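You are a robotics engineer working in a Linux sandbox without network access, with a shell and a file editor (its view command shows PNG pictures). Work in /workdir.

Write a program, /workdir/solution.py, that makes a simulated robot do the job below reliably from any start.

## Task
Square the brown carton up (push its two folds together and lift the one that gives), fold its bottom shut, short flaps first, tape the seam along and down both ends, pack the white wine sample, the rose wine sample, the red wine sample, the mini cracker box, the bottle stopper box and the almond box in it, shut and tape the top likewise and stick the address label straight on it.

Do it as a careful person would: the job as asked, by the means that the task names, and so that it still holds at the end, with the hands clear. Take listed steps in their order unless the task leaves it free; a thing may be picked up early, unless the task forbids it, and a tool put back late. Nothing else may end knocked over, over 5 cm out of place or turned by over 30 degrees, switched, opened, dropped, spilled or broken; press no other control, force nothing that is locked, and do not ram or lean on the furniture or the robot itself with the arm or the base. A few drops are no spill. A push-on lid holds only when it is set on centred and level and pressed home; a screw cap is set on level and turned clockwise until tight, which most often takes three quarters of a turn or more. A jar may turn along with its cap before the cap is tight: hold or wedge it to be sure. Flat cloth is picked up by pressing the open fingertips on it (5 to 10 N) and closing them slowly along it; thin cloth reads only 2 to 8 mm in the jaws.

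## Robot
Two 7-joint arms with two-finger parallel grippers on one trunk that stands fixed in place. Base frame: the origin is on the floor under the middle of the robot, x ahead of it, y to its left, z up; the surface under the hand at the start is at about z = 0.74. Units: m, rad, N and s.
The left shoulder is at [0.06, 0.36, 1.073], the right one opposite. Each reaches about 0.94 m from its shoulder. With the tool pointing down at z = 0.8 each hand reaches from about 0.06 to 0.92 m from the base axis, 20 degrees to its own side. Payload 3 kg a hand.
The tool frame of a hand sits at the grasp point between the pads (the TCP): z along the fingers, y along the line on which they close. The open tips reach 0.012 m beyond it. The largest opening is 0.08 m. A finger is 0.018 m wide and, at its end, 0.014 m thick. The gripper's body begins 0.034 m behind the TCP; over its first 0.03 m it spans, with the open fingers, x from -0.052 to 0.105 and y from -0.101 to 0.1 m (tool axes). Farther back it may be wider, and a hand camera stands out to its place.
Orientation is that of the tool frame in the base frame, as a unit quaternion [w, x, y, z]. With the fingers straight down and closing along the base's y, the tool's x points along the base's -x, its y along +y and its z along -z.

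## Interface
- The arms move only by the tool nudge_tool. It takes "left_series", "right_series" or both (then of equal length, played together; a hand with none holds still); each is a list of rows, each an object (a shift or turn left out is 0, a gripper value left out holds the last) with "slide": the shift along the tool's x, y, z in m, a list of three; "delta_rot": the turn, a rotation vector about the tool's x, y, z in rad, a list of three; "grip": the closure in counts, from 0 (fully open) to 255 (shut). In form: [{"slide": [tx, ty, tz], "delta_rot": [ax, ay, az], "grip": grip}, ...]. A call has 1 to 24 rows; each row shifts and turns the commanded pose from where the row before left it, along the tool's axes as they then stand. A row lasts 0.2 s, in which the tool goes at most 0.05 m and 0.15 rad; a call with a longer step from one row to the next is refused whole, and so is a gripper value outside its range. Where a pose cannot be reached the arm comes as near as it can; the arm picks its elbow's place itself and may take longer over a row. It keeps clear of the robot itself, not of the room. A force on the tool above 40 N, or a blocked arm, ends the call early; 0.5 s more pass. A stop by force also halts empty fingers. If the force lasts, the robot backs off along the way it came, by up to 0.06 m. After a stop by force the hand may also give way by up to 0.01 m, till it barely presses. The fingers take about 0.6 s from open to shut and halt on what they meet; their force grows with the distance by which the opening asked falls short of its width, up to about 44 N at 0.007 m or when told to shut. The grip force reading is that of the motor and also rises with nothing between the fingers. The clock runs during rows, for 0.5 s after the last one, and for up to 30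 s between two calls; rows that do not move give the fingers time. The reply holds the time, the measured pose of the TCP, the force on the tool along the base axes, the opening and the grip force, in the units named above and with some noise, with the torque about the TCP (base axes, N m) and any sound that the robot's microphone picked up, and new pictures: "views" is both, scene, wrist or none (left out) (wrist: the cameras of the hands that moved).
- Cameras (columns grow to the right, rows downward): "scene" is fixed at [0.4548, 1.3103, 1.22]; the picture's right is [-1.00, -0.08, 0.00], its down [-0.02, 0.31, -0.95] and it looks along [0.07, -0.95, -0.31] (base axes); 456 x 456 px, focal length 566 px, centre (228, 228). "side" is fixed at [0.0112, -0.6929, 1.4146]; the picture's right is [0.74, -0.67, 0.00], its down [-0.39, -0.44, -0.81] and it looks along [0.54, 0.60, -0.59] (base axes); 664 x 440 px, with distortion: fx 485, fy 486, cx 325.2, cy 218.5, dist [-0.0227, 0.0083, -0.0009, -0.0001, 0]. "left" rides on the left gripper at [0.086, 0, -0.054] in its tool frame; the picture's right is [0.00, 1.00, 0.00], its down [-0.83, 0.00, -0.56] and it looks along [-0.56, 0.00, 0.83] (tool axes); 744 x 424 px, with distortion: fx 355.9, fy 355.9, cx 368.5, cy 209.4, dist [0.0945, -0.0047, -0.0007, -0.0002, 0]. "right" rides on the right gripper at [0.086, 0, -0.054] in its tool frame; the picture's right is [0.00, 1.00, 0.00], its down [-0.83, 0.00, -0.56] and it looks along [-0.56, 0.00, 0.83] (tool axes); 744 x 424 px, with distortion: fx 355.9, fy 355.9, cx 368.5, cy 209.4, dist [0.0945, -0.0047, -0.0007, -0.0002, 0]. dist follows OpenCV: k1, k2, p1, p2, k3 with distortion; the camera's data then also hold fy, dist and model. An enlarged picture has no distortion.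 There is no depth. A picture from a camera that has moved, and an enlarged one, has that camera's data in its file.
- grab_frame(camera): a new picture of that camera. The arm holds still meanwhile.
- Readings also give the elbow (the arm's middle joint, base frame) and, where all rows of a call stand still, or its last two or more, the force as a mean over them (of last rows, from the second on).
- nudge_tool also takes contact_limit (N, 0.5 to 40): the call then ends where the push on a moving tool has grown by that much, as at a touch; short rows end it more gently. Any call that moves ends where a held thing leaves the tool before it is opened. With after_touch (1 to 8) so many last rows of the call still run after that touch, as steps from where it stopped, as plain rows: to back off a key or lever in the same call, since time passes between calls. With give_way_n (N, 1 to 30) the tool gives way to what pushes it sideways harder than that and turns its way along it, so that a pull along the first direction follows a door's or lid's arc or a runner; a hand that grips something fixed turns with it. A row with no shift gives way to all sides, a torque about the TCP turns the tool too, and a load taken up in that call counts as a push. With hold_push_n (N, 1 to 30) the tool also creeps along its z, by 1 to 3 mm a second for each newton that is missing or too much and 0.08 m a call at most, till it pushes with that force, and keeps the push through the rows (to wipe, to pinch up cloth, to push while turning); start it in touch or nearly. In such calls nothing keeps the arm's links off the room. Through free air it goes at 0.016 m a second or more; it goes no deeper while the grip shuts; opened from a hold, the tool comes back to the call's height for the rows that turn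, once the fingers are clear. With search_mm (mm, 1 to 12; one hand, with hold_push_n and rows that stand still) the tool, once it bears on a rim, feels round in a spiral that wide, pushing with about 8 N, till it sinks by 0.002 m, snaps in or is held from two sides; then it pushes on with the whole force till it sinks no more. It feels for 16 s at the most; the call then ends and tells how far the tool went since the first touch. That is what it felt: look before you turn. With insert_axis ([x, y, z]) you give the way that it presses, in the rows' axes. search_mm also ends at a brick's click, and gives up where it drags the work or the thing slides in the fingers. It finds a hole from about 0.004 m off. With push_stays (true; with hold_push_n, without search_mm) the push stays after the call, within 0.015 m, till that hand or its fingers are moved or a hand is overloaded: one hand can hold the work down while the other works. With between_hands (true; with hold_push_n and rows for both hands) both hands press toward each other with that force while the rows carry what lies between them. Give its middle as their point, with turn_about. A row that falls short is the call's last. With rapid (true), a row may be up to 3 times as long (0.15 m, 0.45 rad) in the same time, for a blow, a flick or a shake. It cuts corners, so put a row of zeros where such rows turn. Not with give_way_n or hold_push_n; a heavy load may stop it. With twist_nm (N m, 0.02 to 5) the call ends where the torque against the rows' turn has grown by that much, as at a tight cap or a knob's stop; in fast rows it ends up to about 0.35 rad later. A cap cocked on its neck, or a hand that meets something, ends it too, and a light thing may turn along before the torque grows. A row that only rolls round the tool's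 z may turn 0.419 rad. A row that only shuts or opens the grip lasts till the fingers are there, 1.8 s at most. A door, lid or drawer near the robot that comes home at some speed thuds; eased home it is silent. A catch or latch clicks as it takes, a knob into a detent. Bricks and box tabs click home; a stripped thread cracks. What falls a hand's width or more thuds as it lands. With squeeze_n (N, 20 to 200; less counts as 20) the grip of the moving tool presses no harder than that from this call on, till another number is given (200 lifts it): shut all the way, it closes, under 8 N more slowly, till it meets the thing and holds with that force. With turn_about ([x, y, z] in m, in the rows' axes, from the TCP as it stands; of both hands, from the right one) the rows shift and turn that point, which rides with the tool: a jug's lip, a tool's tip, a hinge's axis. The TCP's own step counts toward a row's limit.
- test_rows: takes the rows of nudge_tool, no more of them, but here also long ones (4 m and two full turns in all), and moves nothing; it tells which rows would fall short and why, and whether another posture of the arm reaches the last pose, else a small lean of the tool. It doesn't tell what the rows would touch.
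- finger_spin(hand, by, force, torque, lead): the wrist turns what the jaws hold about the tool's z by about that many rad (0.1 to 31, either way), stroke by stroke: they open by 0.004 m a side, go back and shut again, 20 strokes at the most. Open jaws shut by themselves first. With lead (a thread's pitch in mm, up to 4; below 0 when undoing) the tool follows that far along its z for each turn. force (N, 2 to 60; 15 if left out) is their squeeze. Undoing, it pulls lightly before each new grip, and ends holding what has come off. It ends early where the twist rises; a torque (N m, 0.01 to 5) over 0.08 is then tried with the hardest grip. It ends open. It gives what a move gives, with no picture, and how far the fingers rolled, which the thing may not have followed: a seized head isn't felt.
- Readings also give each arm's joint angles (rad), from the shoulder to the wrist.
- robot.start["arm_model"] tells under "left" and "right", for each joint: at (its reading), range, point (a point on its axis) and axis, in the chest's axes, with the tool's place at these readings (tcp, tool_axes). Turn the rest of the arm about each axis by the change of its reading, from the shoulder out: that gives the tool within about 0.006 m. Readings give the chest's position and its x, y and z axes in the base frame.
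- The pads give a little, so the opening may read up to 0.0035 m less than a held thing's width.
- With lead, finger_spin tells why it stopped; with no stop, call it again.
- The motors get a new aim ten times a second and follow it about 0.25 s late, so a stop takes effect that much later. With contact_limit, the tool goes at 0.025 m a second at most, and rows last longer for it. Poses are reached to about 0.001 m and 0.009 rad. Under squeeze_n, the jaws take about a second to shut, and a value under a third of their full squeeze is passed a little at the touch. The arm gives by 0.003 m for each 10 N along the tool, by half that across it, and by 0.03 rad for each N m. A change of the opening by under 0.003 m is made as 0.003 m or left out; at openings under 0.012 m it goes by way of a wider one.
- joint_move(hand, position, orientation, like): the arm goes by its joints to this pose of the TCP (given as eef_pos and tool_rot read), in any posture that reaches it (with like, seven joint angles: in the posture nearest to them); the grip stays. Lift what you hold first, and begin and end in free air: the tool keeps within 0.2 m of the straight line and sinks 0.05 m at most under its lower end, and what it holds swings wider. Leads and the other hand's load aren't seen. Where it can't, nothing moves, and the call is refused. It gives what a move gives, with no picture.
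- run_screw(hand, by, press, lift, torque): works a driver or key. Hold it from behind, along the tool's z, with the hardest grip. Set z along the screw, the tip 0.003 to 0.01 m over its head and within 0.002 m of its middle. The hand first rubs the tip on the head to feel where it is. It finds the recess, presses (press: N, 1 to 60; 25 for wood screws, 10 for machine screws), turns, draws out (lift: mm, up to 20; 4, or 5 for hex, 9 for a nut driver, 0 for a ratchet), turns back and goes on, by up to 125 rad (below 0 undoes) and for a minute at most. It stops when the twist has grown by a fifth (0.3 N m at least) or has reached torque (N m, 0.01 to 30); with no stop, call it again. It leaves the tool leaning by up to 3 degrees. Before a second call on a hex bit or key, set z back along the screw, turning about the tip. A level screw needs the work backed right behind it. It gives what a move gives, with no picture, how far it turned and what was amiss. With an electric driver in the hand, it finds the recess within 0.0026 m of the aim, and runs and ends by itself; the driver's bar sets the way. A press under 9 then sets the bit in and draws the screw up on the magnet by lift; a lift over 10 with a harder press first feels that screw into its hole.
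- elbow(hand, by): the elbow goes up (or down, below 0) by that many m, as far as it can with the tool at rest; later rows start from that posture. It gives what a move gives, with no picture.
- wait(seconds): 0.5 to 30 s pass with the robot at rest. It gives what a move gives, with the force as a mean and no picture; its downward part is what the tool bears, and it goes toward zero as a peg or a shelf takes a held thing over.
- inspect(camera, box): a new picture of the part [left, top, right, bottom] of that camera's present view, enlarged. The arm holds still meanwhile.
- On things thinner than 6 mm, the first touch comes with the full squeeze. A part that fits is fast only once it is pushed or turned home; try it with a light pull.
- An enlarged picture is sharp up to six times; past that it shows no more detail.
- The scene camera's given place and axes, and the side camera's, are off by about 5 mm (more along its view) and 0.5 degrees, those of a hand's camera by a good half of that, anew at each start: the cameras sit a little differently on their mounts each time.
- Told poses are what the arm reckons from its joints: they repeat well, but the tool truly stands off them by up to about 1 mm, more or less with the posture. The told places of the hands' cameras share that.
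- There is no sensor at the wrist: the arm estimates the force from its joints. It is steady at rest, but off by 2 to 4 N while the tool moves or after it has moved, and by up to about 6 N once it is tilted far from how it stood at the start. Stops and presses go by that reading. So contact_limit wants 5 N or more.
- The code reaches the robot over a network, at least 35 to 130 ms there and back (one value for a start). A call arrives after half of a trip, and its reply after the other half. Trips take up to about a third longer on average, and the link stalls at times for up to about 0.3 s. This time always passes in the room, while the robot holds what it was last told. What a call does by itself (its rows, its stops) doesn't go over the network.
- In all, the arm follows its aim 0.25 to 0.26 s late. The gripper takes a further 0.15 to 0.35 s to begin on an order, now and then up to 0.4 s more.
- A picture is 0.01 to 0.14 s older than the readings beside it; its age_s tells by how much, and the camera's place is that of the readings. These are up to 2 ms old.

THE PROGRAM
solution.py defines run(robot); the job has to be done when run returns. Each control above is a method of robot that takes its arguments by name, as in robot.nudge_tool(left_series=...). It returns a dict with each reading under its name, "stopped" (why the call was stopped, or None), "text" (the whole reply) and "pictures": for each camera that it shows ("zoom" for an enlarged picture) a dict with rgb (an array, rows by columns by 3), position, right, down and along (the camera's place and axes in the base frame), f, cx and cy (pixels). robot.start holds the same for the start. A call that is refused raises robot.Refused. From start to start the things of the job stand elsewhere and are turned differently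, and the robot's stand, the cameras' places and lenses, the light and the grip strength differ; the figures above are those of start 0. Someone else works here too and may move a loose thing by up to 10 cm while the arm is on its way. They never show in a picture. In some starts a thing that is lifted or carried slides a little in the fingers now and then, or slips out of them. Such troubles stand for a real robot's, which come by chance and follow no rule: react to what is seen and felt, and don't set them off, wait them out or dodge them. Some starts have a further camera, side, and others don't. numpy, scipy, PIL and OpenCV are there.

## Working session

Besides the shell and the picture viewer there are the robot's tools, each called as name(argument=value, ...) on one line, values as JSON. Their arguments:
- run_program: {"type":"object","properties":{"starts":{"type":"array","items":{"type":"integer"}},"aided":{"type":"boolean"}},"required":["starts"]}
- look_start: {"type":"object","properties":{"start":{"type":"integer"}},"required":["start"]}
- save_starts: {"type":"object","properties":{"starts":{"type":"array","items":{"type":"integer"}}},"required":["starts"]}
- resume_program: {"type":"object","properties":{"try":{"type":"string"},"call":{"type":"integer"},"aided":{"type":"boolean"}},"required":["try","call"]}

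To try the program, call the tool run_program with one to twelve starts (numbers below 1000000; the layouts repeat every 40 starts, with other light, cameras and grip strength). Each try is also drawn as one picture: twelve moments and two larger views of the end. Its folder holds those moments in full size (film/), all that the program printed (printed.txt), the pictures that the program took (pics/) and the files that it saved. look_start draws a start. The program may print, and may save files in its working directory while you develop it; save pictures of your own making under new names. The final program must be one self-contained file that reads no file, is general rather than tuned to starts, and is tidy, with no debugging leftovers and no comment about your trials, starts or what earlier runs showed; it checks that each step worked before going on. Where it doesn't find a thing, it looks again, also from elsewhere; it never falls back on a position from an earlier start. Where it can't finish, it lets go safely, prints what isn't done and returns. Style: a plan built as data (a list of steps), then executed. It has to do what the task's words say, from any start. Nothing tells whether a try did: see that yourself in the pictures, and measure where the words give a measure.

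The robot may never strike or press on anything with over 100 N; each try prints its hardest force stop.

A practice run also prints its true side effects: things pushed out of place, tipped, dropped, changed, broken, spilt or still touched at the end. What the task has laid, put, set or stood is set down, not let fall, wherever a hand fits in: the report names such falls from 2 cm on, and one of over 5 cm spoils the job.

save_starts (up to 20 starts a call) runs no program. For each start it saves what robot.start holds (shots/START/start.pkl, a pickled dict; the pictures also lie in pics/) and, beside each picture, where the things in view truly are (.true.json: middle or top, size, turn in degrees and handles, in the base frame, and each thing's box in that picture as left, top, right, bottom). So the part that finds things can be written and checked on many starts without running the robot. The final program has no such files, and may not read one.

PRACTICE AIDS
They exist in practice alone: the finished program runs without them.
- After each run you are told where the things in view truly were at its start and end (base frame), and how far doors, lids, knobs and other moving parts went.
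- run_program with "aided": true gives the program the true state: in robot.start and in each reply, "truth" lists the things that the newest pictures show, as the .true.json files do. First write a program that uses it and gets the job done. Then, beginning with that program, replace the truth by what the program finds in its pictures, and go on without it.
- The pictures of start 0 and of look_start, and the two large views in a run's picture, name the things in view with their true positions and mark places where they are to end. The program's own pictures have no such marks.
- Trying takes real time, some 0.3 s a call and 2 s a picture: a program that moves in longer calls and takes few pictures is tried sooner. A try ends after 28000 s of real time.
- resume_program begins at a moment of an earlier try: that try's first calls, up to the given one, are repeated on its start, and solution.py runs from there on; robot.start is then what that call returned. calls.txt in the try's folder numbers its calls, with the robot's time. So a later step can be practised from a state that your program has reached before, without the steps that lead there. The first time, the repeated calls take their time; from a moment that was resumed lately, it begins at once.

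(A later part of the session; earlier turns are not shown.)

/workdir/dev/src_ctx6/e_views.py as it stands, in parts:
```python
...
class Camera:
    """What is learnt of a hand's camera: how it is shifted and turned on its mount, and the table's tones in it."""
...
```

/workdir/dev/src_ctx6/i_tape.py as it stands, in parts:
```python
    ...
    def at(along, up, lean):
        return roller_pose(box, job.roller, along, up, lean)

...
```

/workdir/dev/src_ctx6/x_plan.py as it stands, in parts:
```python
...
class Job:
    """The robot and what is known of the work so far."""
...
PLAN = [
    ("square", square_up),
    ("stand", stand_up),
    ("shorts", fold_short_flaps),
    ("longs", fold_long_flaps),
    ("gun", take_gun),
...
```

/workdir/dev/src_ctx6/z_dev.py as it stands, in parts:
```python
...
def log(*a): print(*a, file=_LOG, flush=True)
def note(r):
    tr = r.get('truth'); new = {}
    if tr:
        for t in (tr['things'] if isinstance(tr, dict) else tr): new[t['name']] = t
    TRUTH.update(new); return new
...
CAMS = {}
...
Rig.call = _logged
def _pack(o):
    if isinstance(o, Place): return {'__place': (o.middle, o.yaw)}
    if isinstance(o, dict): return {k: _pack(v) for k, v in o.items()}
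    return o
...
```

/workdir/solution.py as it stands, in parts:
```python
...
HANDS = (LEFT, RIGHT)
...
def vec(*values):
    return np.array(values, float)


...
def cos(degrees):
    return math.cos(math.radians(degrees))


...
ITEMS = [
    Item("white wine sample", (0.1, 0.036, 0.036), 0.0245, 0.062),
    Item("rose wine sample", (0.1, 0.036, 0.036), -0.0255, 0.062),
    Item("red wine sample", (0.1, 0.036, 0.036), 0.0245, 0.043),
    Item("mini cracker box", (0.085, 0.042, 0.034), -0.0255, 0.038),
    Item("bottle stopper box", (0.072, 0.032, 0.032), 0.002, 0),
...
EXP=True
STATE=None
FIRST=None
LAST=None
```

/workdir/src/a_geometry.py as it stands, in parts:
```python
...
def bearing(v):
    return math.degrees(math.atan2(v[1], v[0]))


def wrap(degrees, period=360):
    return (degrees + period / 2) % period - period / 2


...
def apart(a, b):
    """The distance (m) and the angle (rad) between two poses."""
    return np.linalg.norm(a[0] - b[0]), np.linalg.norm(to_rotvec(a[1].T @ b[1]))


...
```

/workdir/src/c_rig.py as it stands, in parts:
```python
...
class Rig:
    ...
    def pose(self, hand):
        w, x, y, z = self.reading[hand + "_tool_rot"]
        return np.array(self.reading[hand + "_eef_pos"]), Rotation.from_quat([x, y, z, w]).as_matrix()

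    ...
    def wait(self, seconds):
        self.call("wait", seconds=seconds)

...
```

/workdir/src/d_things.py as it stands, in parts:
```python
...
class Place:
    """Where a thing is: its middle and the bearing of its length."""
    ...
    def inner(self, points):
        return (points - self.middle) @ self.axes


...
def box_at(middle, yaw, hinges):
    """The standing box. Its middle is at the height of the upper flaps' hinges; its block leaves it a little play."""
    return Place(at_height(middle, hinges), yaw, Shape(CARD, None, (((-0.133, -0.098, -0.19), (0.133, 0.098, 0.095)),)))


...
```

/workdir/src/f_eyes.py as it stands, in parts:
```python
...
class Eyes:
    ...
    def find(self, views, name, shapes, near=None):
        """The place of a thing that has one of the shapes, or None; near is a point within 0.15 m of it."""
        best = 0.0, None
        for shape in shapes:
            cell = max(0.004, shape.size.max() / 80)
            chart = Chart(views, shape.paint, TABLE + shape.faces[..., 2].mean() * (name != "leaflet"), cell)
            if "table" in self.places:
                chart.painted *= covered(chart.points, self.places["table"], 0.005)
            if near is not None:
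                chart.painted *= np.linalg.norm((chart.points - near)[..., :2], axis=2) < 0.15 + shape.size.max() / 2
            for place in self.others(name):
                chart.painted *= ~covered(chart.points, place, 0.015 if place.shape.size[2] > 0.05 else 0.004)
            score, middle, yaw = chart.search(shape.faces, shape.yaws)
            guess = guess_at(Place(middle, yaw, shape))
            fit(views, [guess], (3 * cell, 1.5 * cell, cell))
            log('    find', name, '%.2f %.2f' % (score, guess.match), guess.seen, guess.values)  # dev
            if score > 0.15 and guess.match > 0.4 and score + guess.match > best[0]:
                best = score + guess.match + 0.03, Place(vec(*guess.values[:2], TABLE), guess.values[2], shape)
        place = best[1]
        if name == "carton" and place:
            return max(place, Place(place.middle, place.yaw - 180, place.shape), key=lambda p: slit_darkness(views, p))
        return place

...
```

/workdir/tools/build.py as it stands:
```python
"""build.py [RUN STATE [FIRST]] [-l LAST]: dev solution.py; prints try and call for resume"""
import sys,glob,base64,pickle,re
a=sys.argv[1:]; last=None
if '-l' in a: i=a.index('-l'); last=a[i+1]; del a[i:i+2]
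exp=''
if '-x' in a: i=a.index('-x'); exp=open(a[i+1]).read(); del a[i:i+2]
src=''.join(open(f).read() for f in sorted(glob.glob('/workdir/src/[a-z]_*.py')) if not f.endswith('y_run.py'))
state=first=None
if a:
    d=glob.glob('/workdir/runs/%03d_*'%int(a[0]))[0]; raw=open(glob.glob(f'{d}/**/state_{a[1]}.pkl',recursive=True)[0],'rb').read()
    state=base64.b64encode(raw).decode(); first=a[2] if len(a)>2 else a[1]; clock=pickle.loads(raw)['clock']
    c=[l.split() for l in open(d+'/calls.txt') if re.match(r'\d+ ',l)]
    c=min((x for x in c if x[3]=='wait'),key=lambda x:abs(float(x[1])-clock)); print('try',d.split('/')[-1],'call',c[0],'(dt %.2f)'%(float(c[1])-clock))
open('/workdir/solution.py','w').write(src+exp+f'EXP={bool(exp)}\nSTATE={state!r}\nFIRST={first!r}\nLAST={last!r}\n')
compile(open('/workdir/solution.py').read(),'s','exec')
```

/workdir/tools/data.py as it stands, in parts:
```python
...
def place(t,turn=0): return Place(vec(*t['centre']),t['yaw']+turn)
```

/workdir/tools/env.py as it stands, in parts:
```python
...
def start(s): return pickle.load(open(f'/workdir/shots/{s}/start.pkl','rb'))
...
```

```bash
    rig.move(RIGHT, *(at(-WALL + 0.002, -0.057, lean) for lean in span(55, 37, 2)), pace=0.008, pressing=True)
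    if "snap" not in rig.reading["text"]:
        raise Trouble("the tape was not cut")
    rig.move(RIGHT, at(-WALL - 0.025, -0.057, 40), pace=0.006)
    rig.shift(LEFT, 0.02 * UP + 0.01 * box.across, 0.12 * UP + 0.15 * box.across)
    rig.move(RIGHT, at(-WALL - 0.04, 0.06, 30), gently=True)
    rig.move(LEFT, watch_pose(LEFT, box))
    eyes.view(RIGHT)  # dev
    lay_gun(job, eyes.places[GUN])
    if min(eyes.box(HANDS, SHUT, CREASED)[1::2]) < 75:
        raise Trouble("the tape does not hold the flaps down")
E
cat > src/j_pack.py <<'E'


# ---------------------------------------------------------------- turning the box over

def wall_pose(hand, middle, across, roll, press):
    """An open hand with its fingertips on a long wall, at one side of a point in the box, rolled with the box."""
    outward = SIDE[hand] * across
    rotation = turn(across, roll) @ leaning(outward, 80, UP)
    return middle + outward * (WIDTH / 2 + 0.004 - press) - TIP * rotation[:, 2], rotation


def wall_poses(stops, press):
    return {hand: [wall_pose(hand, *stop, press) for stop in stops] for hand in HANDS}


def quarter_turns(box, spot):
    """Two quarter turns, each a list of (grip point, across, roll): onto the box's end, and on onto its bottom."""
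    def stops(first, last, across, roll):
        return [(first, box.across, roll), (at_height(first, 0.99), box.across, roll),
                (at_height((first + last) / 2, 0.99), unit(box.across + across), roll + 45),
                (at_height(last, 0.99), across, roll + 90), (last, across, roll + 90)]

    level = TABLE + LENGTH / 2 + 0.062
    return (stops(box.at(-0.06, 0, -0.04), at_height(box.at(0.055), level), box.across, -30),
            stops(at_height(box.at(0.009), level), at_height(spot.at(0.06), UPRIGHT - 0.015), spot.across, -90))


def turning_stage(box):
    first, second = quarter_turns(box, box)
    swept = carried(block_balls((-0.17, -0.09, -0.17), (0.17, 0.09, -0.15)), (box.middle, box.axes))
    return Stage([(hand, OPEN, way + wall_poses(second[-1:], -0.03)[hand])
                  for hand, way in wall_poses(first + second, 0).items()], [swept])


def turn_over(job):
    rig, box = job.rig, job.box
    first, second = quarter_turns(box, job.spot)
    rig.grip({LEFT: OPEN, RIGHT: OPEN})
    for hand, way in wall_poses(first + second, -0.03).items():
        rig.swing(hand, moved(way[0], 0.17 * UP + 0.05 * SIDE[hand] * box.across), *way)
    for stops in (first, second):
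        middle, across, roll = stops[-1]
        rig.follow(wall_poses(stops[:1], -0.03))
        rig.follow(wall_poses(stops[:1], 0.004), pace=0.004, pressing=True)
        rig.follow(wall_poses(stops[1:-1] + [(middle + 0.012 * UP, across, roll)], 0.004),
                   pace=0.02, swing=0.1, gently=True, pressing=True)
        rig.follow(wall_poses([(middle - 0.002 * UP, across, roll)], 0.004), pace=0.002, pressing=True)
        rig.follow(wall_poses(stops[-1:], -0.03), pace=0.006)
    rig.follow({hand: [moved(rig.aim[hand], 0.04 * SIDE[hand] * box.across + 0.25 * UP)] for hand in HANDS})
    job.eyes.places["carton"] = box_at(job.spot.middle, job.spot.yaw, UPRIGHT)
    job.eyes.box(HANDS, STANDING)


# ---------------------------------------------------------------- packing

@dataclass(frozen=True)
class Hold:
    """How a hand takes an item across its width: at which end the camera is, how far off its middle, how tilted."""
    hand: str
    end: int
    offset: float
    pitch: float = 0
    roll: float = 0
    margin: float = 0.011

    def pose(self, place):
        rotation = turn(place.across, self.pitch) @ turn(place.along, self.roll) @ aimed(-UP, self.end * place.along)
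        deeper = 0.014 * max(abs(sin(self.pitch)), abs(sin(self.roll)))
        return place.at(-self.end * self.offset, 0, place.shape.size[2] - deeper), rotation

    def opening(self, place):
        return place.shape.size[1] + 2 * self.margin

    def way(self, place):
        """From free air down to the item."""
        pose = self.pose(place)
        nearer = unit(at_height(REST[self.hand][0] - pose[0], 0)) * 0.05 * (pose[0][0] > 0.6)
        return [moved(pose, (FREE - pose[0][2]) * UP + nearer), moved(pose, 0.16 * UP), moved(pose, 0.05 * UP), pose]

    def suits(self, rig, place, others):
        stage = Stage([(self.hand, self.opening(place), self.way(place))])
        return room(stage.balls(), others) > 0.003 and stage.comfort(rig) > 0.1


PACKING_HOLDS = [Hold(LEFT, end, offset, margin=margin) for margin in (0.011, 0.007) for offset in (0.005, 0.018)
                 for end in (-1, 1)]
MOVING_HOLDS = sorted((Hold(hand, end, offset, pitch, roll, margin) for hand in HANDS for end in (-1, 1)
                       for offset in (0, 0.018, -0.018) for pitch in (0, 15, -15, 30, -30, 45, -45)
                       for roll in (0, 15, -15, 27, -27) for margin in (0.011, 0.007)),
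                      key=lambda hold: abs(hold.pitch) + 2 * abs(hold.roll) + 600 * abs(hold.offset) - 5000 * hold.margin
                      + 200 * (hold.hand == RIGHT))


def inside_pose(box, along, z):
    """The left hand in the open box, which it fills from side to side; it leans to get nearer to an end."""
    lean = np.interp(along, [-0.0255, -0.013, 0.008, 0.0245], [-10, 0, 0, 10])
    return at_height(box.at(along, -0.0255), z), leaning(-box.along, lean, box.across)


def take_item(job, name, holds):
    """Picks an item up with the first of some holds that suits, and tells which; None if none does."""
    rig, eyes = job.rig, job.eyes
    for _ in range(4):
        seen = eyes.places[name]
        hold = next((hold for hold in holds if hold.suits(rig, seen, eyes.others(name))), None)
        if not hold:
            return None
        hand, way = hold.hand, hold.way(seen)
        log('   ', hold)  # dev
        rig.rise(hand, FREE)
        rig.grip({hand: hold.opening(seen)})
        rig.swing(hand, *way)
        rig.move(hand, way[1])
        place = eyes.locate(name, hand)
        place.yaw = seen.yaw + wrap(place.yaw - seen.yaw, 180)
        if np.linalg.norm(place.middle - seen.middle) > 0.01 or abs(place.yaw - seen.yaw) > 10 or apart(rig.aim[hand], way[1])[0] > 0.01:
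            continue
        way = hold.way(place)
        rig.move(hand, way[2])
        if not rig.move(hand, way[3], pace=0.005, touch=8):
            rig.grip({hand: 0}, squeeze=20)
            if abs(rig.width(hand) - place.shape.size[1]) < 0.012:
                rig.move(hand, *way[2::-1], gently=True)
                return hold
            rig.grip({hand: hold.opening(seen)})
        rig.move(hand, *way[2::-1])
    raise Trouble(f"the {name} was not caught")


def pack(job, item):
    rig, eyes = job.rig, job.eyes
    if not take_item(job, item.name, PACKING_HOLDS):
        raise Trouble("no hold")
    eyes.box([RIGHT], STANDING)
    box, width = job.box, rig.width(LEFT)
    over = inside_pose(box, 0, 1.04)
    rig.swing(LEFT, over, inside_pose(box, item.along, 0.785))
    ready = 0.835 if item.along == 0 else 0.81
    rig.move(LEFT, inside_pose(box, 0, 0.88), inside_pose(box, item.along, ready), gently=True, pace=0.02)
    rig.move(LEFT, inside_pose(box, item.along, 0.796 if item.along > 0.01 else 0.785), pace=0.002, touch=6)
    rig.grip({LEFT: width + 0.012})
    del eyes.places[item.name]
    rig.shift(LEFT, 0.025 * UP, pace=0.01)
    if item.shove:
        side = np.sign(item.along)
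        rig.grip({LEFT: 0})
        rig.move(LEFT, inside_pose(box, -0.016 * side, 0.805), pace=0.02)
        rig.move(LEFT, inside_pose(box, -0.016 * side, 0.787), pace=0.002, touch=6)
        rig.move(LEFT, inside_pose(box, 0, 0.779), pace=0.004)
        rig.grip({LEFT: 2 * (item.shove - 0.022)})
        rig.move(LEFT, inside_pose(box, 0.008 * side, 0.779), pace=0.004)
        if item is ITEMS[1]:
            rig.move(LEFT, inside_pose(box, -0.008 * side, 0.779), pace=0.004)
            rig.move(LEFT, inside_pose(box, 0.004 * side, 0.779), pace=0.004)
        rig.shift(LEFT, 0.03 * UP - 0.004 * side * box.along, pace=0.01)
    rig.move(LEFT, inside_pose(box, 0, 0.88), over, pace=0.03)
    eyes.view(LEFT); packed(item)  # dev
E
cat > src/k_label.py <<'E'


# ---------------------------------------------------------------- the label
# The right hand pinches the label's overhanging end at its right corner.

PINCH = vec(-0.046, -0.026, 0.075)
LAYING = [(0.057, 0.16, 80), (0.045, 0.108, 80), (0.04, 0.097, 78), (0.012, 0.08, 70), (-0.016, 0.05, 65), (-0.031, 0.025, 60)]


def pinch_rotation(place, skew, pitch, hang):
    """The hand on a label that lies like a place; with hang, the label's far end points that much down."""
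    way = heading(place.yaw + 90 - skew)
    return turn(place.across, hang) @ aimed(way * cos(pitch) - UP * sin(pitch), np.cross(UP, way))


def peeling_way(label, skew):
    """The way to the label's corner (three poses), and on till it is peeled off upward and hangs."""
    def peeled(length, hang, pitch):
        return label.at(*PINCH + length * vec(1 - cos(hang), 0, sin(hang))), pinch_rotation(label, skew, pitch, hang)

    pinch = peeled(0, 0, 25)
    aside = moved(pinch, -0.045 * heading(label.yaw + 90 - skew))
    return [moved(aside, 0.15 * UP), aside, pinch, peeled(0.015, 25, 20), peeled(0.034, 40, 5),
            peeled(0.06, 55, 0), peeled(0.115, 65, 0), moved(peeled(0.1, 90, 0), 0.09 * UP)]


def peeling_skew(rig, label):
    return max((0, 20, -15), key=lambda skew: min(rig.comfort(RIGHT, peeling_way(label, skew)), 0.2))


def laying_way(box, skew):
    """The way that sets the hanging label's far end on the right long flap and rolls it down toward the robot."""
    return [(box.at(along, PINCH[1] - FLAP / 2, up + 0.002), pinch_rotation(box, skew, 0, hang)) for along, up, hang in LAYING]


def laying_stage(box):
    way = laying_way(box, 0)
    return Stage([(RIGHT, 0.02, [way[0], way[-1], moved(way[-1], -0.03 * box.across)])])


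def stick_label(job):
    rig, eyes = job.rig, job.eyes
    rig.grip({RIGHT: 0.027})
    rig.swing(RIGHT, (eyes.places["label"].at(up=0.28) - 0.06 * AHEAD, aimed(-UP, -AHEAD)))
    label = eyes.locate("label", RIGHT)
    skew = peeling_skew(rig, label)
    above, aside, pinch, *peeling, hanging = way = peeling_way(label, skew)
    rig.swing(RIGHT, *way, *laying_way(job.box, skew)[::5])
    rig.move(RIGHT, aside)
    rig.move(RIGHT, pinch, pace=0.01)
    rig.grip({RIGHT: 0.012})
    rig.move(RIGHT, *peeling[:2], pace=0.004)
    rig.grip({RIGHT: 0}, squeeze=200)
    rig.move(RIGHT, *peeling[2:], pace=0.006)
    rig.move(RIGHT, hanging, gently=True, pace=0.02)
    eyes.box([LEFT], SHUT)
    box = job.box
    way = laying_way(box, skew)
    rig.move(RIGHT, way[0], gently=True, pace=0.02)
    eyes.view(LEFT); eyes.view(RIGHT)  # dev
    rig.move(RIGHT, way[1], gently=True, pace=0.02)
    rig.move(RIGHT, *way[2:], pace=0.004)
    rig.grip({RIGHT: 0.02})
    rig.shift(RIGHT, -0.03 * box.across, pace=0.004)
    rig.shift(RIGHT, -0.04 * box.across + 0.2 * UP)


def press_label(job):
    """Dabs the whole label down with the fingertips."""
    rig, eyes = job.rig, job.eyes
    eyes.box(HANDS, SHUT)
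    box = job.box

    def dab(along, up):
        return box.at(along, -FLAP / 2, TIP + up), aimed(-UP, -box.along)

    rig.swing(RIGHT, dab(0.046, 0.18), dab(0.046, 0), dab(-0.046, 0))
    for opening in (0.008, 0.042):
        rig.grip({RIGHT: opening})
        rig.move(RIGHT, dab(0.046, 0.03))
        rig.move(RIGHT, *(dab(along, up) for along in np.linspace(0.046, -0.046, 5)
                          for up in (0.016, 0.008, 0.004, 0.002, 0, 0, 0.016)), pressing=True)
    rig.rise(RIGHT, FREE)
    eyes.view(RIGHT); log(TRUTH['address label'], box)  # dev
E
cat > src/l_layout.py <<'E'


# ---------------------------------------------------------------- making room

MOVABLE = [GUN] + [item.name for item in ITEMS]


def boxing_stage(spot):
    """All that is done to the standing box."""
    boxes = [box_at(spot.middle, spot.yaw, hinges) for hinges in (BOTTOM_UP, UPRIGHT)]
    stages = [*map(taping_stage, boxes), *map(folding_stage, boxes), turning_stage(boxes[0]), laying_stage(boxes[1])]
    return Stage([way for stage in stages for way in stage.ways], [load for stage in stages for load in stage.loads])


def on_table(job, place, margin):
    return covered(place_balls(place)[:, :3], job.eyes.places["table"], -margin).all()


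def best_place(job, places, stage_at, cost):
    """The place for a stage that best weighs the arms' comfort against what is in the way and a further cost."""
    balls = stage_at(Place(TABLE * UP, 0, places[0].shape)).balls()
    costs = [job.crowding(carried(balls, (at_height(place.middle, 0), place.axes))) + cost(place) for place in places]
    best, least = None, 3.0
    for index in np.argsort(costs):
        needed = 0.25 - (least - costs[index]) / 2
        if needed > 0.24:
            break
        comfort = stage_at(places[index]).comfort(job.rig, max(needed, 0.03))
        if comfort > max(needed, 0.03):
            best, least = places[index], costs[index] + 2 * max(0, 0.25 - comfort)
    log('    best', best and (best.middle[:2], best.yaw), '%.2f' % least)  # dev
    if not best:
        raise Trouble("there is no room to work in")
    return best


def choose_places(job):
    """Chooses where the box will stand and where the flat carton is squared up."""
    blank, gun = job.eyes.places["carton"], job.eyes.places[GUN]
    fetching = gun_stage(gun).balls()
    spots = [box_at(p, p[2], BOTTOM_UP) for p in grid(np.arange(0.47, 0.62, 0.02), np.arange(-0.1, 0.27, 0.02), range(-15, 16, 5))]
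    job.spot = best_place(job, [spot for spot in spots if on_table(job, spot, 0.005)], boxing_stage,
                          lambda spot: abs(spot.middle[0] - 0.53) + 0.3 * abs(spot.middle[1] - 0.11) + 0.002 * abs(spot.yaw)
                          + 0.3 * (room(fetching, [spot]) < 0))
    flats = [Place(at_height(p, TABLE), p[2], blank.shape)
             for p in grid(np.arange(0.5, 0.67, 0.02), np.arange(-0.1, 0.17, 0.02), range(-110, -59, 10))]
    job.flat = best_place(job, [flat for flat in flats if on_table(job, flat, 0.01)], squaring_stage,
                          lambda flat: 0.2 * np.linalg.norm(flat.middle - blank.middle) + 0.5 * abs(flat.middle[0] - 0.58)
                          + 0.3 * abs(flat.middle[1] - 0.02) + 0.001 * abs(flat.yaw + 90))


def move_item(job, name, busy):
    """Sets an item down where it is out of the way and easy to take. Tells whether a hand could get at it."""
    rig, eyes = job.rig, job.eyes
    hold = take_item(job, name, MOVING_HOLDS)
    if hold:
        hold = replace(hold, roll=0)
        place = item_parking(job, name, hold, busy)
        above, *lowering, down = hold.way(place)
        rig.swing(hold.hand, above, down)
        rig.move(hold.hand, *lowering, moved(down, 0.015 * UP), gently=True)
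        rig.move(hold.hand, moved(down, -0.003 * UP), pace=0.002, touch=6)
        rig.grip({hold.hand: hold.opening(place)})
        eyes.places[name] = place
        rig.move(hold.hand, *lowering[::-1], above)
    return bool(hold)


def item_parking(job, name, hold, busy):
    now, others = job.eyes.places[name], job.eyes.others(name)
    box = box_at(job.spot.middle, job.spot.yaw, UPRIGHT)
    places = [Place(at_height(p, TABLE), p[2], now.shape)
              for p in grid(np.arange(0.34, 0.85, 0.025), np.arange(0.1, 0.75, 0.025), range(0, 360, 45))]
    places.sort(key=lambda place: np.linalg.norm(place.middle - now.middle) + 0.0005 * abs(wrap(place.yaw - now.yaw)))
    for gap in (0.035, 0.015):
        for place in places:
            if (on_table(job, place, 0.025) and room(place_balls(place), others) > gap and room(busy, [place]) > 0.015
                    and any(packing.suits(job.rig, place, others + [box]) for packing in PACKING_HOLDS[:2])
                    and hold.suits(job.rig, place, others)):
                return place
    return now


def gun_suits(job, gun, busy):
    stage = gun_stage(gun)
    return (room(busy, [gun]) > 0.003 and room(stage.balls(), job.eyes.others(GUN) + [job.spot]) > -0.002
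            and stage.comfort(job.rig) > 0.1)


def gun_parking(job, busy):
    now, label = job.eyes.places[GUN], job.eyes.places["label"]
    busy = np.vstack([busy, hand_balls(0.03, *peeling_way(label, peeling_skew(job.rig, label)))]) + vec(0, 0, 0, 0.01)
    places = [Place(at_height(p, TABLE), p[2], now.shape)
              for p in grid(np.arange(0.42, 0.85, 0.02), np.arange(-0.7, -0.05, 0.02), range(-60, 61, 10))]
    places.sort(key=lambda place: np.linalg.norm(place.middle - now.middle) + 0.002 * abs(place.yaw))
    for place in places:
        if (covered(place.outer(grid((-0.03, 0.15), (-0.06, 0.06), 0)), job.eyes.places["table"], -0.01).all()
                and room(place_balls(place), job.eyes.others(GUN)) > 0.012 and gun_suits(job, place, busy)):
            return place
    raise Trouble("there is no room for the tape gun")


def busy_room(job):
    """Balls for all the room that dragging, squaring and the work on the box will take."""
    dragged = drag_way(job.eyes.places["carton"], job.flat, job.crowding)
    balls = np.vstack([boxing_stage(job.spot).balls(), squaring_stage(job.flat).balls(), *map(place_balls, dragged)])
    return balls[balls[:, 2] - balls[:, 3] < TABLE + 0.12]


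def awkward_items(job, busy):
    box = box_at(job.spot.middle, job.spot.yaw, UPRIGHT)
    return [name for name, place in job.eyes.places.items() if name in MOVABLE[1:]
            and (room(busy, [place]) < 0.006
                 or not any(hold.suits(job.rig, place, job.eyes.others(name) + [box]) for hold in PACKING_HOLDS))]


def make_room(job):
    """Moves the gun and the items out of the way of the work, and to where they can be taken later."""
    choose_places(job)
    busy = busy_room(job)
    for _ in range(10):
        awkward = awkward_items(job, busy)
        log('    awkward', awkward)  # dev
        if not any(move_item(job, name, busy) for name in awkward):
            break
    if awkward:
        raise Trouble(f"the {awkward[0]} cannot be moved out of the way")
    if not gun_suits(job, job.eyes.places[GUN], busy):
        place = gun_parking(job, busy)
        job.rig.rest(LEFT)
        take_gun(job)
        lay_gun(job, place)
E
cat > src/x_plan.py <<'E'


# ---------------------------------------------------------------- the plan

class Job:
    """The robot and what is known of the work so far."""

    def __init__(self, robot):
        self.rig = Rig(robot)
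        self.eyes = Eyes(self.rig)
        self.flat = self.spot = self.tube = None

    @property
    def box(self):
        return self.eyes.places["carton"]

    def crowding(self, balls):
        """What it costs to take up some room: little for an item in the way, more for the gun, most for what must stay."""
        weights = {"leaflet": 3, "label": 3, GUN: 0.3, "table": 0, "carton": 0}
        return sum(weight * (gap < 0.008) * (1 + 10 * (0.008 - gap)) for name, place in self.eyes.places.items()
                   if (weight := weights.get(name, 0.015)) for gap in [room(balls, [place])])

    def look_at_blank(self):
        for hand in HANDS:
            self.rig.swing(hand, watch_pose(hand, Place(self.box.middle, 0)))
        return self.eyes.locate("carton", *HANDS)


def look_round(job):
    missing = job.eyes.learn(job.eyes.survey())
    for name, place in job.eyes.places.items(): compare(name, place, 0.003)  # dev
    job.rig.rest(*HANDS)
    if missing:
        raise Trouble("not to be seen: " + ", ".join(missing))


PLAN = [
    ("look", look_round),
    ("room", make_room),
    ("square", square_up),
    ("stand", stand_up),
    ("fold", fold_flaps),
    ("tape", tape_seam),
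    ("flip", turn_over),
    *(("pack%d" % i, pack, item) for i, item in enumerate(ITEMS)),
    ("fold2", fold_flaps),
    ("tape2", tape_seam),
    ("label", stick_label),
    ("press", press_label),
]
E
python3 - <<'E'
p='/workdir/src/a_geometry.py'; s=open(p).read()
s=s.replace("import dataclass, field","import dataclass, field, replace")
s+='''

def grid(*lines):
    """All combinations of some lists of values, one in each row."""
    return np.stack(np.meshgrid(*lines), -1).reshape(-1, len(lines)).astype(float)
'''
open(p,'w').write(s)
p='/workdir/src/d_things.py'; s=open(p).read()
s=s.replace('''    lines = [np.append(first, span(first, last, step)) for first, last in zip(least, most)]
    return np.stack(np.meshgrid(*lines, 0), -1).reshape(-1, 4)''','''    return grid(*(np.append(first, span(first, last, step)) for first, last in zip(least, most)), 0)''').replace("def block_balls","@cache\ndef block_balls")
s=s.replace('''        points = place.inner(balls[:, :3])
        for least, most in place.shape.blocks:
            out = np.maximum(least - points, points - most)
            gap = min(gap, (np.linalg.norm(np.maximum(out, 0), axis=1) + np.minimum(out.max(1), 0) - balls[:, 3]).min())''','''        near = balls[np.hypot(balls[:, 0] - place.middle[0], balls[:, 1] - place.middle[1]) < place.shape.size.max() + 0.06]
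        points = place.inner(near[:, :3])
        for least, most in place.shape.blocks:
            x, y, z = np.maximum(least - points, points - most).T
            outside = np.sqrt(np.maximum(x, 0) ** 2 + np.maximum(y, 0) ** 2 + np.maximum(z, 0) ** 2)
            gap = (outside + np.minimum(np.maximum(np.maximum(x, y), z), 0) - near[:, 3]).min(initial=gap)''').replace("    gap = np.inf\n","    gap = 0.05\n").replace('"""The least gap between balls and things, below','"""The least gap between balls and things, 0.05 at most, and below')
open(p,'w').write(s)
p='/workdir/src/a_geometry.py'; s=open(p).read(); s=s.replace("field, replace\n","field, replace\nfrom functools import cache\n"); open(p,'w').write(s)
p='/workdir/src/f_eyes.py'; s=open(p).read()
s=s.replace("block_balls((-0.1, -0.1, 0), (0.1, 0.1, 0), 0.035)[::2, :2]","grid(*[np.linspace(-0.1, 0.1, 7)] * 2)"); open(p,'w').write(s)
p='/workdir/src/g_square.py'; s=open(p).read()
s=s.replace('        eyes.watch(Place(eyes.places["carton"].middle, 0))\n','').replace("    rig, eyes = job.rig, job.eyes\n    for _ in range(5)","    rig = job.rig\n    for _ in range(5)"); open(p,'w').write(s)
E
sed -n '/^def plot/,/return im/p' /tmp/p0.py >> tools/vis.py
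cat >> tools/vis.py <<'E'
class _R: start=start(0)
def job_of(n):
    j=Job(_R); j.eyes=found(n); j.eyes.rig=j.rig; return j
E
cat > /tmp/p3.py <<'E'
exec(open('/workdir/tools/vis.py').read())
for n in eval(sys.argv[1]):
    j=job_of(n); t0=time.time(); LOG.clear(); out=[]; P=j.eyes.places
    try:
        choose_places(j); t1=time.time(); busy=busy_room(j)
        out+=['%.2f %.2f %.0f (%s)'%(*l[1][0],l[1][1],l[2]) for l in LOG]; out.append('fix %.3f'%room(np.vstack(list(map(place_balls,drag_way(P['carton'],j.flat,j.crowding)))),[P['leaflet'],P['label']]))
        for _ in range(10):
            aw=awkward_items(j,busy)
            for name in aw:
                h=next((h for h in MOVING_HOLDS if h.suits(j.rig,P[name],j.eyes.others(name))),None)
                if h:
                    p=item_parking(j,name,replace(h,roll=0),busy); out.append(name[:3]+('' if h.pitch==h.roll==0 else '/%d/%d'%(h.pitch,h.roll))+'R'*(h.hand==RIGHT)+'!'*(p is P[name])); 
                    if p is not P[name]: P[name]=p; break
            else: break
        out.append(aw)
        if not gun_suits(j,P[GUN],busy): out.append('GUN'); P[GUN]=gun_parking(j,busy); out.append('%.2f %.2f %.0f'%(*P[GUN].middle[:2],P[GUN].yaw))
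    except Trouble as t: out.append(t); t1=t0
    print(n,'%.0f+%.0fs'%(t1-t0,time.time()-t1),*out,flush=True)
    ex=[('carton',j.flat),('box',j.spot)]
    cv2.imwrite(f'/tmp/lay{n}.png',plot(P,n,[e for e in ex if e[1]],k=230))
E
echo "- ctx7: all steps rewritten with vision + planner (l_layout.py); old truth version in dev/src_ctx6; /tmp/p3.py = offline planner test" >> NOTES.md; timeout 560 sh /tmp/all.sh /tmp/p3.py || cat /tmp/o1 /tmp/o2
```

```text
0 2+1s 0.53 0.16 0 (0.02) 0.56 0.08 -100 (0.09) fix 0.050 whi ros []
1 4+2s 0.53 0.10 0 (0.06) 0.58 -0.02 -100 (0.09) fix 0.050 whi red ros []
2 2+2s 0.55 0.10 0 (0.02) 0.56 0.04 -100 (0.04) fix 0.050 alm/0/-15 bot/-15/0 []
3 3+1s 0.53 0.12 5 (0.01) 0.56 0.12 -90 (0.37) fix 0.050 red []
4 2+1s 0.55 0.10 0 (0.02) 0.60 -0.02 -80 (0.04) fix 0.050 alm []
5 2+4s 0.57 0.16 0 (0.06) 0.58 0.10 -80 (0.05) fix 0.050 red/-15/-15 []
6 2+3s 0.53 0.08 0 (0.01) 0.56 0.04 -90 (0.06) fix 0.050 whi ros []
7 2+2s 0.53 0.10 0 (0.02) 0.58 -0.04 -100 (0.03) fix 0.050 ros/15/-15 bot []
8 3+1s 0.53 0.10 0 (0.00) 0.52 0.14 -90 (0.09) fix 0.050 whi []
9 4+3s 0.53 0.10 0 (0.00) 0.52 0.14 -90 (0.12) fix 0.034 whi ros/-15/0 bot []
10 2+0s 0.53 0.10 0 (0.00) 0.62 0.10 -70 (0.07) fix 0.050 []
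11 2+2s 0.53 0.10 0 (0.02) 0.58 0.02 -100 (0.04) fix 0.030 whi bot []
12 4+2s 0.53 0.06 0 (0.05) 0.58 -0.02 -90 (0.06) fix 0.013 whi ros alm bot []
13 2+4s 0.53 0.06 -10 (0.06) 0.58 0.02 -90 (0.06) fix 0.050 ros alm bot/0/-15 []
14 0+5s 0.55 0.22 0 (0.05) 0.58 0.04 -80 (0.43) fix 0.041 [] GUN there is no room for the tape gun
15 2+1s 0.57 0.16 0 (0.06) 0.62 0.06 -90 (0.07) fix 0.050 min whi ros []
16 3+2s 0.53 0.10 0 (0.00) 0.58 0.04 -70 (0.06) fix 0.050 min/-15/0 bot []
17 2+1s 0.55 0.10 0 (0.02) 0.58 0.06 -90 (0.04) fix 0.050 min []
18 2+1s 0.55 0.06 -5 (0.06) 0.58 -0.02 -90 (0.03) fix 0.050 whi red ros []
19 3+1s 0.53 0.10 0 (0.00) 0.60 0.10 -80 (0.07) fix 0.032 ros []
20 1+2s 0.57 0.02 0 (0.07) 0.58 -0.06 -90 (0.06) fix 0.050 min red/-15/0 bot []
21 3+2s 0.61 0.10 -5 (0.10) 0.64 0.08 -80 (0.09) fix 0.050 whi ros []
22 3+1s 0.53 0.12 0 (0.02) 0.50 0.14 -80 (0.13) fix 0.050 whi ros alm []
23 3+1s 0.53 0.10 0 (0.00) 0.50 0.06 -90 (0.07) fix 0.050 whi []
24 2+1s 0.53 0.18 -5 (0.05) 0.58 0.12 -70 (0.44) fix 0.050 [] GUN 0.78 -0.14 0
25 2+47s 0.59 0.10 0 (0.10) 0.60 0.00 -90 (0.06) fix 0.050 whi redR! ['red wine sample', 'bottle stopper box']
26 2+2s 0.57 0.16 0 (0.06) 0.60 0.04 -80 (0.05) fix 0.050 red/0/-15 bot []
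27 2+10s 0.57 0.02 -5 (0.08) 0.58 0.02 -100 (0.06) fix 0.050 red/-15/-27 ros []
28 2+2s 0.53 0.12 0 (0.02) 0.62 0.00 -90 (0.04) fix 0.050 min ros bot []
29 0+6s 0.55 0.20 0 (0.05) 0.60 0.02 -80 (0.38) fix 0.050 whi [] GUN there is no room for the tape gun
```

```bash
cd /workdir && python3 - <<'E'
p='/workdir/src/z_dev.py'; s=open(p).read()
a=s.index('def _pack(o)')
s=s[:a]+'''_N = [0]; STEP = ['']
def keep(eyes, hand, r):
    new = note(r); pic = dict(r['pictures'][hand]); pic['rgb'] = cv2.imencode('.png', pic['rgb'])[1]; _N[0] += 1
    pickle.dump(dict(hand=hand, tag=STEP[0], pic=pic, truth=dict(TRUTH), cams=_pack(eyes.cameras), places=_pack(eyes.places), reading={k: v for k, v in eyes.rig.reading.items() if k.startswith(('left', 'right', 'clock'))}), open('view%03d_%s_%s.pkl' % (_N[0], STEP[0], hand[0]), 'wb'))
def compare(name, place, least=0):
    try:
        per = 180; extra = ''
        if name == 'box':
            end = 'bottom' if place.middle[2] > 0.88 else 'top'
            P = [vec(*TRUTH['brown carton %s %s flap' % (s, end)]['pivot']) for s in ('front', 'back')]
            t = Place((P[0] + P[1]) / 2, bearing(TRUTH['brown carton front %s flap' % end]['axis']))
            extra = ' '.join('%s%.0f' % (s[0], TRUTH['brown carton %s %s flap' % (s, end)]['now']) for s in ('left', 'right', 'front', 'back')) + ' w%.0f z%.3f' % (TRUTH['brown carton right wall']['now'], t.middle[2])
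        else:
            q = TRUTH[{'carton': 'brown carton', 'tube': 'brown carton', GUN: 'red tape gun', 'label': 'address label', 'leaflet': 'carton leaflet'}.get(name, name)]
            t = Place(vec(*q['centre']), q['yaw']); extra = 'tilt %d' % q['tilt'] if q['tilt'] else ''
            if name == 'carton': t.middle = t.at(0.085); per = 360
            if name == 'tube': a = TRUTH['brown carton right wall']['now']; t.middle = t.at(0.17 * cos(a)); extra = 'angle %.0f' % a
            if name == 'leaflet': t.middle = t.at(0, -0.092)
            if name in ('label', 'leaflet'): t.yaw += 90
        d = (place.middle - t.middle)[:2]
        if np.linalg.norm(d) >= least: log('    CMP', name, np.round(place.middle[:2], 3), '%.0f' % place.yaw, 'err', np.round(d * 1000).astype(int), '%.1f' % wrap(place.yaw - t.yaw, per), extra)
    except KeyError: pass
def packed(item):
    box = JOB.box; out = []
    for i in ITEMS[:ITEMS.index(item) + 1]:
        if t := TRUTH.get(i.name): c = box.inner(vec(*t['centre'])); out.append('%s %d,%d,%d y%d t%d' % (i.name[:3], c[0] * 1000, c[1] * 1000, t['centre'][2] * 1000 - 740, wrap(t['yaw'] - box.yaw - 90, 180), t['tilt']))
    log('    IN', ' | '.join(out))
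def _pack(o):
    if isinstance(o, Place): return {'__place': (o.middle, o.yaw, next(((n, i) for n, L in SHAPES.items() for i, s in enumerate(L) if s is o.shape), o.shape and 'box'))}
    if isinstance(o, Camera): return {'__cam': (o.error, o.table)}
    if isinstance(o, dict): return {k: _pack(v) for k, v in o.items()}
    return o
def _unpack(o):
    if not isinstance(o, dict): return o
    if '__cam' in o: return Camera(*o['__cam'])
    if '__place' in o:
        m, y, s = o['__place']; return box_at(m, y, m[2]) if s == 'box' else Place(m, y, s and SHAPES[s[0]][s[1]])
    return {k: _unpack(v) for k, v in o.items()}
def _save(job, name):
    pickle.dump({'job': _pack({k: v for k, v in vars(job).items() if k not in ('rig', 'eyes')}), 'eyes': _pack({k: v for k, v in vars(job.eyes).items() if k != 'rig'}), 'aim': job.rig.aim, 'truth': TRUTH, 'clock': ROBOT.wait(seconds=0.5)['clock']}, open('state_%s.pkl' % name, 'wb'))
def run(robot):
    global ROBOT, JOB
    ROBOT = robot; note(robot.start); JOB = job = Job(robot); names = [s[0] for s in PLAN]; first = 0
    CAMS.update({k: v for k, v in robot.start.get('pictures', {}).items() if k in ('scene', 'side')})
    if STATE:
        st = pickle.loads(base64.b64decode(STATE)); first = names.index(FIRST)
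        vars(job).update(_unpack(st['job'])); vars(job.eyes).update(_unpack(st['eyes'])); job.rig.aim = {h: st['aim'][h] if apart(st['aim'][h], job.rig.pose(h))[0] < 0.012 else job.rig.pose(h) for h in HANDS}; TRUTH.update(st['truth'])
    if EXP:
        job.rig.aim = {h: job.rig.pose(h) for h in HANDS}
        try: exp(job)
        except Exception: log(traceback.format_exc()[-500:])
        return
    for step in PLAN[first:]:
        _save(job, step[0]); STEP[0] = step[0]
        if step[0] == LAST: break
        log('==', step[0])
        try: step[1](job, *step[2:])
        except Exception: log(traceback.format_exc()[-600:] if not isinstance(sys.exc_info()[1], Trouble) else 'TROUBLE %s @%s' % (sys.exc_info()[1], [f.name + ':%d' % f.lineno for f in traceback.extract_tb(sys.exc_info()[2])][1:])); break
    else: _save(job, 'end')
'''
open(p,'w').write(s)
p='/workdir/src/f_eyes.py'; s=open(p).read(); s=s.replace("log('    find'","log('.   find'"); open(p,'w').write(s)
E
python3 tools/build.py -l tape
```

```text
(no output)
```

run_program(starts=[47,68,62], aided=true)

```text
start 47: the program ran to its end; ended at 277 s after 135 calls; force stops 0; side effects: none; picture: runs/064_start47/film.png
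truly, at the start (base frame, m): brown carton middle [0.593, 0.025, 0.742], turned -100.0 degrees; white wine sample middle [0.623, 0.329, 0.758], turned -35.0 degrees; brown carton inside top [0.549, 0.032, 0.828], turned -100.0 degrees; rose wine sample middle [0.821, -0.024, 0.758], turned 86.0 degrees; red wine sample middle [0.719, 0.226, 0.758], turned 1.0 degrees; mini cracker box middle [0.539, 0.413, 0.757], turned 88.0 degrees; bottle stopper box middle [0.423, 0.128, 0.756], turned 70.0 degrees; almond box middle [0.734, 0.352, 0.755], turned 167.0 degrees; address label middle [0.539, -0.576, 0.815], turned -90.0 degrees; brown carton back top flap middle [0.655, -0.159, 0.752], turned to 0.0 degrees (shut 90.0, open 0.0); brown carton right top flap middle [0.645, -0.193, 0.745], turned to -0.0 degrees (shut 90.0, open 0.0); brown carton back wall middle [0.563, -0.143, 0.752], turned to 178.0 degrees (shut 90.0, open 0.0); brown carton right wall middle [0.557, -0.177, 0.745], turned to 2.0 degrees (shut 90.0, open 0.0); brown carton back bottom flap middle [0.471, -0.126, 0.752], turned to 0.0 degrees (shut 90.0, open 0.0); brown carton right bottom flap middle [0.468, -0.161, 0.745], turned to -0.0 degrees (shut 90.0, open 0.0); brown carton front top flap middle [0.686, 0.008, 0.742], turned to 0.0 degrees (shut 90.0, open 0.0)
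truly, at the end (base frame, m): brown carton middle [0.538, 0.191, 0.876], turned 178.0 degrees; white wine sample middle [0.623, 0.329, 0.758], turned -35.0 degrees; brown carton inside top [0.535, 0.104, 0.921], turned 178.0 degrees; rose wine sample middle [0.837, 0.227, 0.758], turned 88.0 degrees; red wine sample middle [0.719, 0.226, 0.758], turned 1.0 degrees; mini cracker box middle [0.539, 0.413, 0.757], turned 88.0 degrees; bottle stopper box middle [0.441, 0.278, 0.756], turned 89.0 degrees; almond box middle [0.734, 0.352, 0.755], turned 167.0 degrees; address label middle [0.539, -0.576, 0.815], turned -90.0 degrees; brown carton front bottom flap middle [0.537, 0.157, 0.954], turned to 51.0 degrees (shut 90.0, open 0.0); brown carton back bottom flap middle [0.532, 0.05, 0.955], turned to 49.0 degrees (shut 90.0, open 0.0); brown carton back wall middle [0.531, 0.017, 0.876], turned to 90.4 degrees (shut 90.0, open 0.0); brown carton left bottom flap middle [0.613, 0.102, 0.925], turned to 87.6 degrees (shut 90.0, open 0.0); brown carton right bottom flap middle [0.456, 0.106, 0.925], turned to 87.5 degrees (shut 90.0, open 0.0); brown carton left wall middle [0.656, 0.1, 0.876], turned to 89.6 degrees (shut 90.0, open 0.0); brown carton right wall middle [0.413, 0.107, 0.876], turned to 89.6 degrees (shut 90.0, open 0.0)
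truly, parts that move: brown carton back top flap turns from 90 (shut) to 0 (open) degrees: 0 at the start, 0 to 0 on the way, -0 at the end; brown carton right top flap turns from 90 (shut) to 0 (open) degrees: -0 at the start, -0 to -0 on the way, -0 at the end; brown carton back wall turns from 90 (shut) to 0 (open) degrees: 178 at the start, 45 to 178 on the way, 90.4 at the end; brown carton right wall turns from 90 (shut) to 0 (open) degrees: 2 at the start, 2 to 135 on the way, 89.6 at the end; brown carton back bottom flap turns from 90 (shut) to 0 (open) degrees: 0 at the start, -2.8 to 90.3 on the way, 49 at the end; brown carton right bottom flap turns from 90 (shut) to 0 (open) degrees: -0 at the start, -0 to 119.3 on the way, 87.5 at the end; brown carton front top flap turns from 90 (shut) to 0 (open) degrees: 0 at the start, 0 to 0 on the way, 0 at the end; brown carton left top flap turns from 90 (shut) to 0 (open) degrees: 0 at the start, 0 to 0 on the way, 0 at the end

start 68: the program ran to its end; ended at 231 s after 126 calls; force stops 0; side effects: parcel crackers broken; picture: runs/064_start68/film.png
truly, at the start (base frame, m): brown carton middle [0.573, -0.004, 0.742], turned -21.0 degrees; white wine sample middle [0.663, 0.487, 0.758], turned -134.0 degrees; brown carton inside top [0.557, -0.046, 0.828], turned -21.0 degrees; rose wine sample middle [0.696, 0.252, 0.758], turned 155.0 degrees; red wine sample middle [0.757, 0.353, 0.758], turned 122.0 degrees; mini cracker box middle [0.556, 0.279, 0.757], turned 60.0 degrees; bottle stopper box middle [0.44, 0.164, 0.756], turned -57.0 degrees; almond box middle [0.48, 0.442, 0.755], turned -49.0 degrees; address label middle [0.649, -0.495, 0.815], turned -88.0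 degrees; brown carton back bottom flap middle [0.697, -0.154, 0.752], turned to 0.0 degrees (shut 90.0, open 0.0); brown carton front bottom flap middle [0.539, -0.092, 0.742], turned to 0.0 degrees (shut 90.0, open 0.0); brown carton left bottom flap middle [0.508, -0.075, 0.749], turned to 0.0 degrees (shut 90.0, open 0.0); brown carton back wall middle [0.732, -0.066, 0.752], turned to 178.0 degrees (shut 90.0, open 0.0); brown carton left wall middle [0.541, 0.008, 0.749], turned to 2.0 degrees (shut 90.0, open 0.0); brown carton right bottom flap middle [0.732, -0.163, 0.745], turned to -0.0 degrees (shut 90.0, open 0.0); brown carton back top flap middle [0.766, 0.021, 0.752], turned to 0.0 degrees (shut 90.0, open 0.0)
truly, at the end (base frame, m): brown carton middle [0.573, -0.004, 0.742], turned -21.0 degrees; white wine sample middle [0.663, 0.487, 0.758], turned -134.0 degrees; brown carton inside top [0.557, -0.046, 0.828], turned -21.0 degrees; rose wine sample middle [0.816, 0.223, 0.758], turned 135.0 degrees; red wine sample middle [0.757, 0.353, 0.758], turned 122.0 degrees; mini cracker box middle [0.539, 0.3, 0.757], turned 90.0 degrees; bottle stopper box middle [0.44, 0.164, 0.756], turned -57.0 degrees; almond box middle [0.48, 0.442, 0.755], turned -49.0 degrees; address label middle [0.649, -0.495, 0.815], turned -88.0 degrees; red tape gun middle [0.678, -0.314, 0.769], turned -17.0 degrees; brown carton back bottom flap middle [0.697, -0.154, 0.752], turned to 0.0 degrees (shut 90.0, open 0.0); brown carton left top flap middle [0.574, 0.092, 0.749], turned to 0.0 degrees (shut 90.0, open 0.0); brown carton front bottom flap middle [0.539, -0.092, 0.742], turned to 0.0 degrees (shut 90.0, open 0.0); brown carton front top flap middle [0.608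, 0.083, 0.742], turned to 0.0 degrees (shut 90.0, open 0.0); brown carton right bottom flap middle [0.732, -0.163, 0.745], turned to -0.0 degrees (shut 90.0, open 0.0); brown carton left bottom flap middle [0.508, -0.075, 0.749], turned to 0.0 degrees (shut 90.0, open 0.0)
truly, parts that move: brown carton back bottom flap turns from 90 (shut) to 0 (open) degrees: 0 at the start, 0 to 0 on the way, 0 at the end; brown carton front bottom flap turns from 90 (shut) to 0 (open) degrees: 0 at the start, 0 to 0 on the way, 0 at the end; brown carton left bottom flap turns from 90 (shut) to 0 (open) degrees: 0 at the start, 0 to 0 on the way, 0 at the end; brown carton back wall turns from 90 (shut) to 0 (open) degrees: 178 at the start, 178 to 178 on the way, 178 at the end; brown carton left wall turns from 90 (shut) to 0 (open) degrees: 2 at the start, 2 to 2 on the way, 2 at the end; brown carton right bottom flap turns from 90 (shut) to 0 (open) degrees: -0 at the start, -0 to -0 on the way, -0 at the end; brown carton back top flap turns from 90 (shut) to 0 (open) degrees: 0 at the start, 0 to 0 on the way, 0 at the end; brown carton left top flap turns from 90 (shut) to 0 (open) degrees: 0 at the start, 0 to 0 on the way, 0 at the end

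start 62: the program ran to its end; ended at 317 s after 148 calls; force stops 0; side effects: none; picture: runs/064_start62/film.png
truly, at the start (base frame, m): brown carton middle [0.464, 0.164, 0.742], turned -72.0 degrees; white wine sample middle [0.445, 0.414, 0.758], turned -19.0 degrees; brown carton inside top [0.422, 0.15, 0.828], turned -72.0 degrees; rose wine sample middle [0.68, 0.177, 0.758], turned -76.0 degrees; red wine sample middle [0.693, 0.539, 0.758], turned -42.0 degrees; mini cracker box middle [0.46, 0.502, 0.757], turned 16.0 degrees; bottle stopper box middle [0.571, 0.591, 0.756], turned -99.0 degrees; almond box middle [0.565, 0.39, 0.755], turned 150.0 degrees; address label middle [0.66, -0.342, 0.815], turned -79.0 degrees; brown carton back wall middle [0.516, 0.002, 0.752], turned to 178.0 degrees (shut 90.0, open 0.0); brown carton back bottom flap middle [0.427, -0.027, 0.752], turned to 0.0 degrees (shut 90.0, open 0.0); brown carton right wall middle [0.527, -0.031, 0.745], turned to 2.0 degrees (shut 90.0, open 0.0); brown carton right bottom flap middle [0.442, -0.059, 0.745], turned to -0.0 degrees (shut 90.0, open 0.0); brown carton back top flap middle [0.606, 0.031, 0.752], turned to 0.0 degrees (shut 90.0, open 0.0); brown carton front bottom flap middle [0.375, 0.135, 0.742], turned to 0.0 degrees (shut 90.0, open 0.0); brown carton left wall middle [0.453, 0.197, 0.749], turned to 2.0 degrees (shut 90.0, open 0.0)
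truly, at the end (base frame, m): brown carton middle [0.53, 0.213, 0.876], turned -180.0 degrees; white wine sample middle [0.39, 0.425, 0.758], turned -45.0 degrees; brown carton inside top [0.53, 0.126, 0.921], turned -180.0 degrees; rose wine sample middle [0.741, 0.249, 0.758], turned -90.0 degrees; red wine sample middle [0.693, 0.539, 0.758], turned -42.0 degrees; mini cracker box middle [0.46, 0.502, 0.757], turned 16.0 degrees; bottle stopper box middle [0.571, 0.591, 0.756], turned -99.0 degrees; almond box middle [0.565, 0.425, 0.755], turned 135.0 degrees; address label middle [0.66, -0.342, 0.815], turned -79.0 degrees; brown carton front bottom flap middle [0.53, 0.179, 0.954], turned to 51.1 degrees (shut 90.0, open 0.0); brown carton back bottom flap middle [0.529, 0.072, 0.956], turned to 48.9 degrees (shut 90.0, open 0.0); brown carton back wall middle [0.529, 0.039, 0.876], turned to 90.5 degrees (shut 90.0, open 0.0); brown carton right bottom flap middle [0.451, 0.126, 0.925], turned to 87.6 degrees (shut 90.0, open 0.0); brown carton left bottom flap middle [0.608, 0.126, 0.925], turned to 87.7 degrees (shut 90.0, open 0.0); red tape gun middle [0.632, -0.164, 0.769], turned 18.0 degrees; brown carton right wall middle [0.408, 0.126, 0.876], turned to 89.5 degrees (shut 90.0, open 0.0)
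truly, parts that move: brown carton back wall turns from 90 (shut) to 0 (open) degrees: 178 at the start, 46 to 178 on the way, 90.5 at the end; brown carton back bottom flap turns from 90 (shut) to 0 (open) degrees: 0 at the start, -2.7 to 90.3 on the way, 48.9 at the end; brown carton right wall turns from 90 (shut) to 0 (open) degrees: 2 at the start, 2 to 134 on the way, 89.5 at the end; brown carton right bottom flap turns from 90 (shut) to 0 (open) degrees: -0 at the start, -0 to 118.4 on the way, 87.6 at the end; brown carton back top flap turns from 90 (shut) to 0 (open) degrees: 0 at the start, 0 to 0 on the way, 0 at the end; brown carton front bottom flap turns from 90 (shut) to 0 (open) degrees: 0 at the start, -1.5 to 90.3 on the way, 51.1 at the end; brown carton left wall turns from 90 (shut) to 0 (open) degrees: 2 at the start, 2 to 112.2 on the way, 89.5 at the end; brown carton left top flap turns from 90 (shut) to 0 (open) degrees: 0 at the start, 0 to 0 on the way, 0 at the end
```

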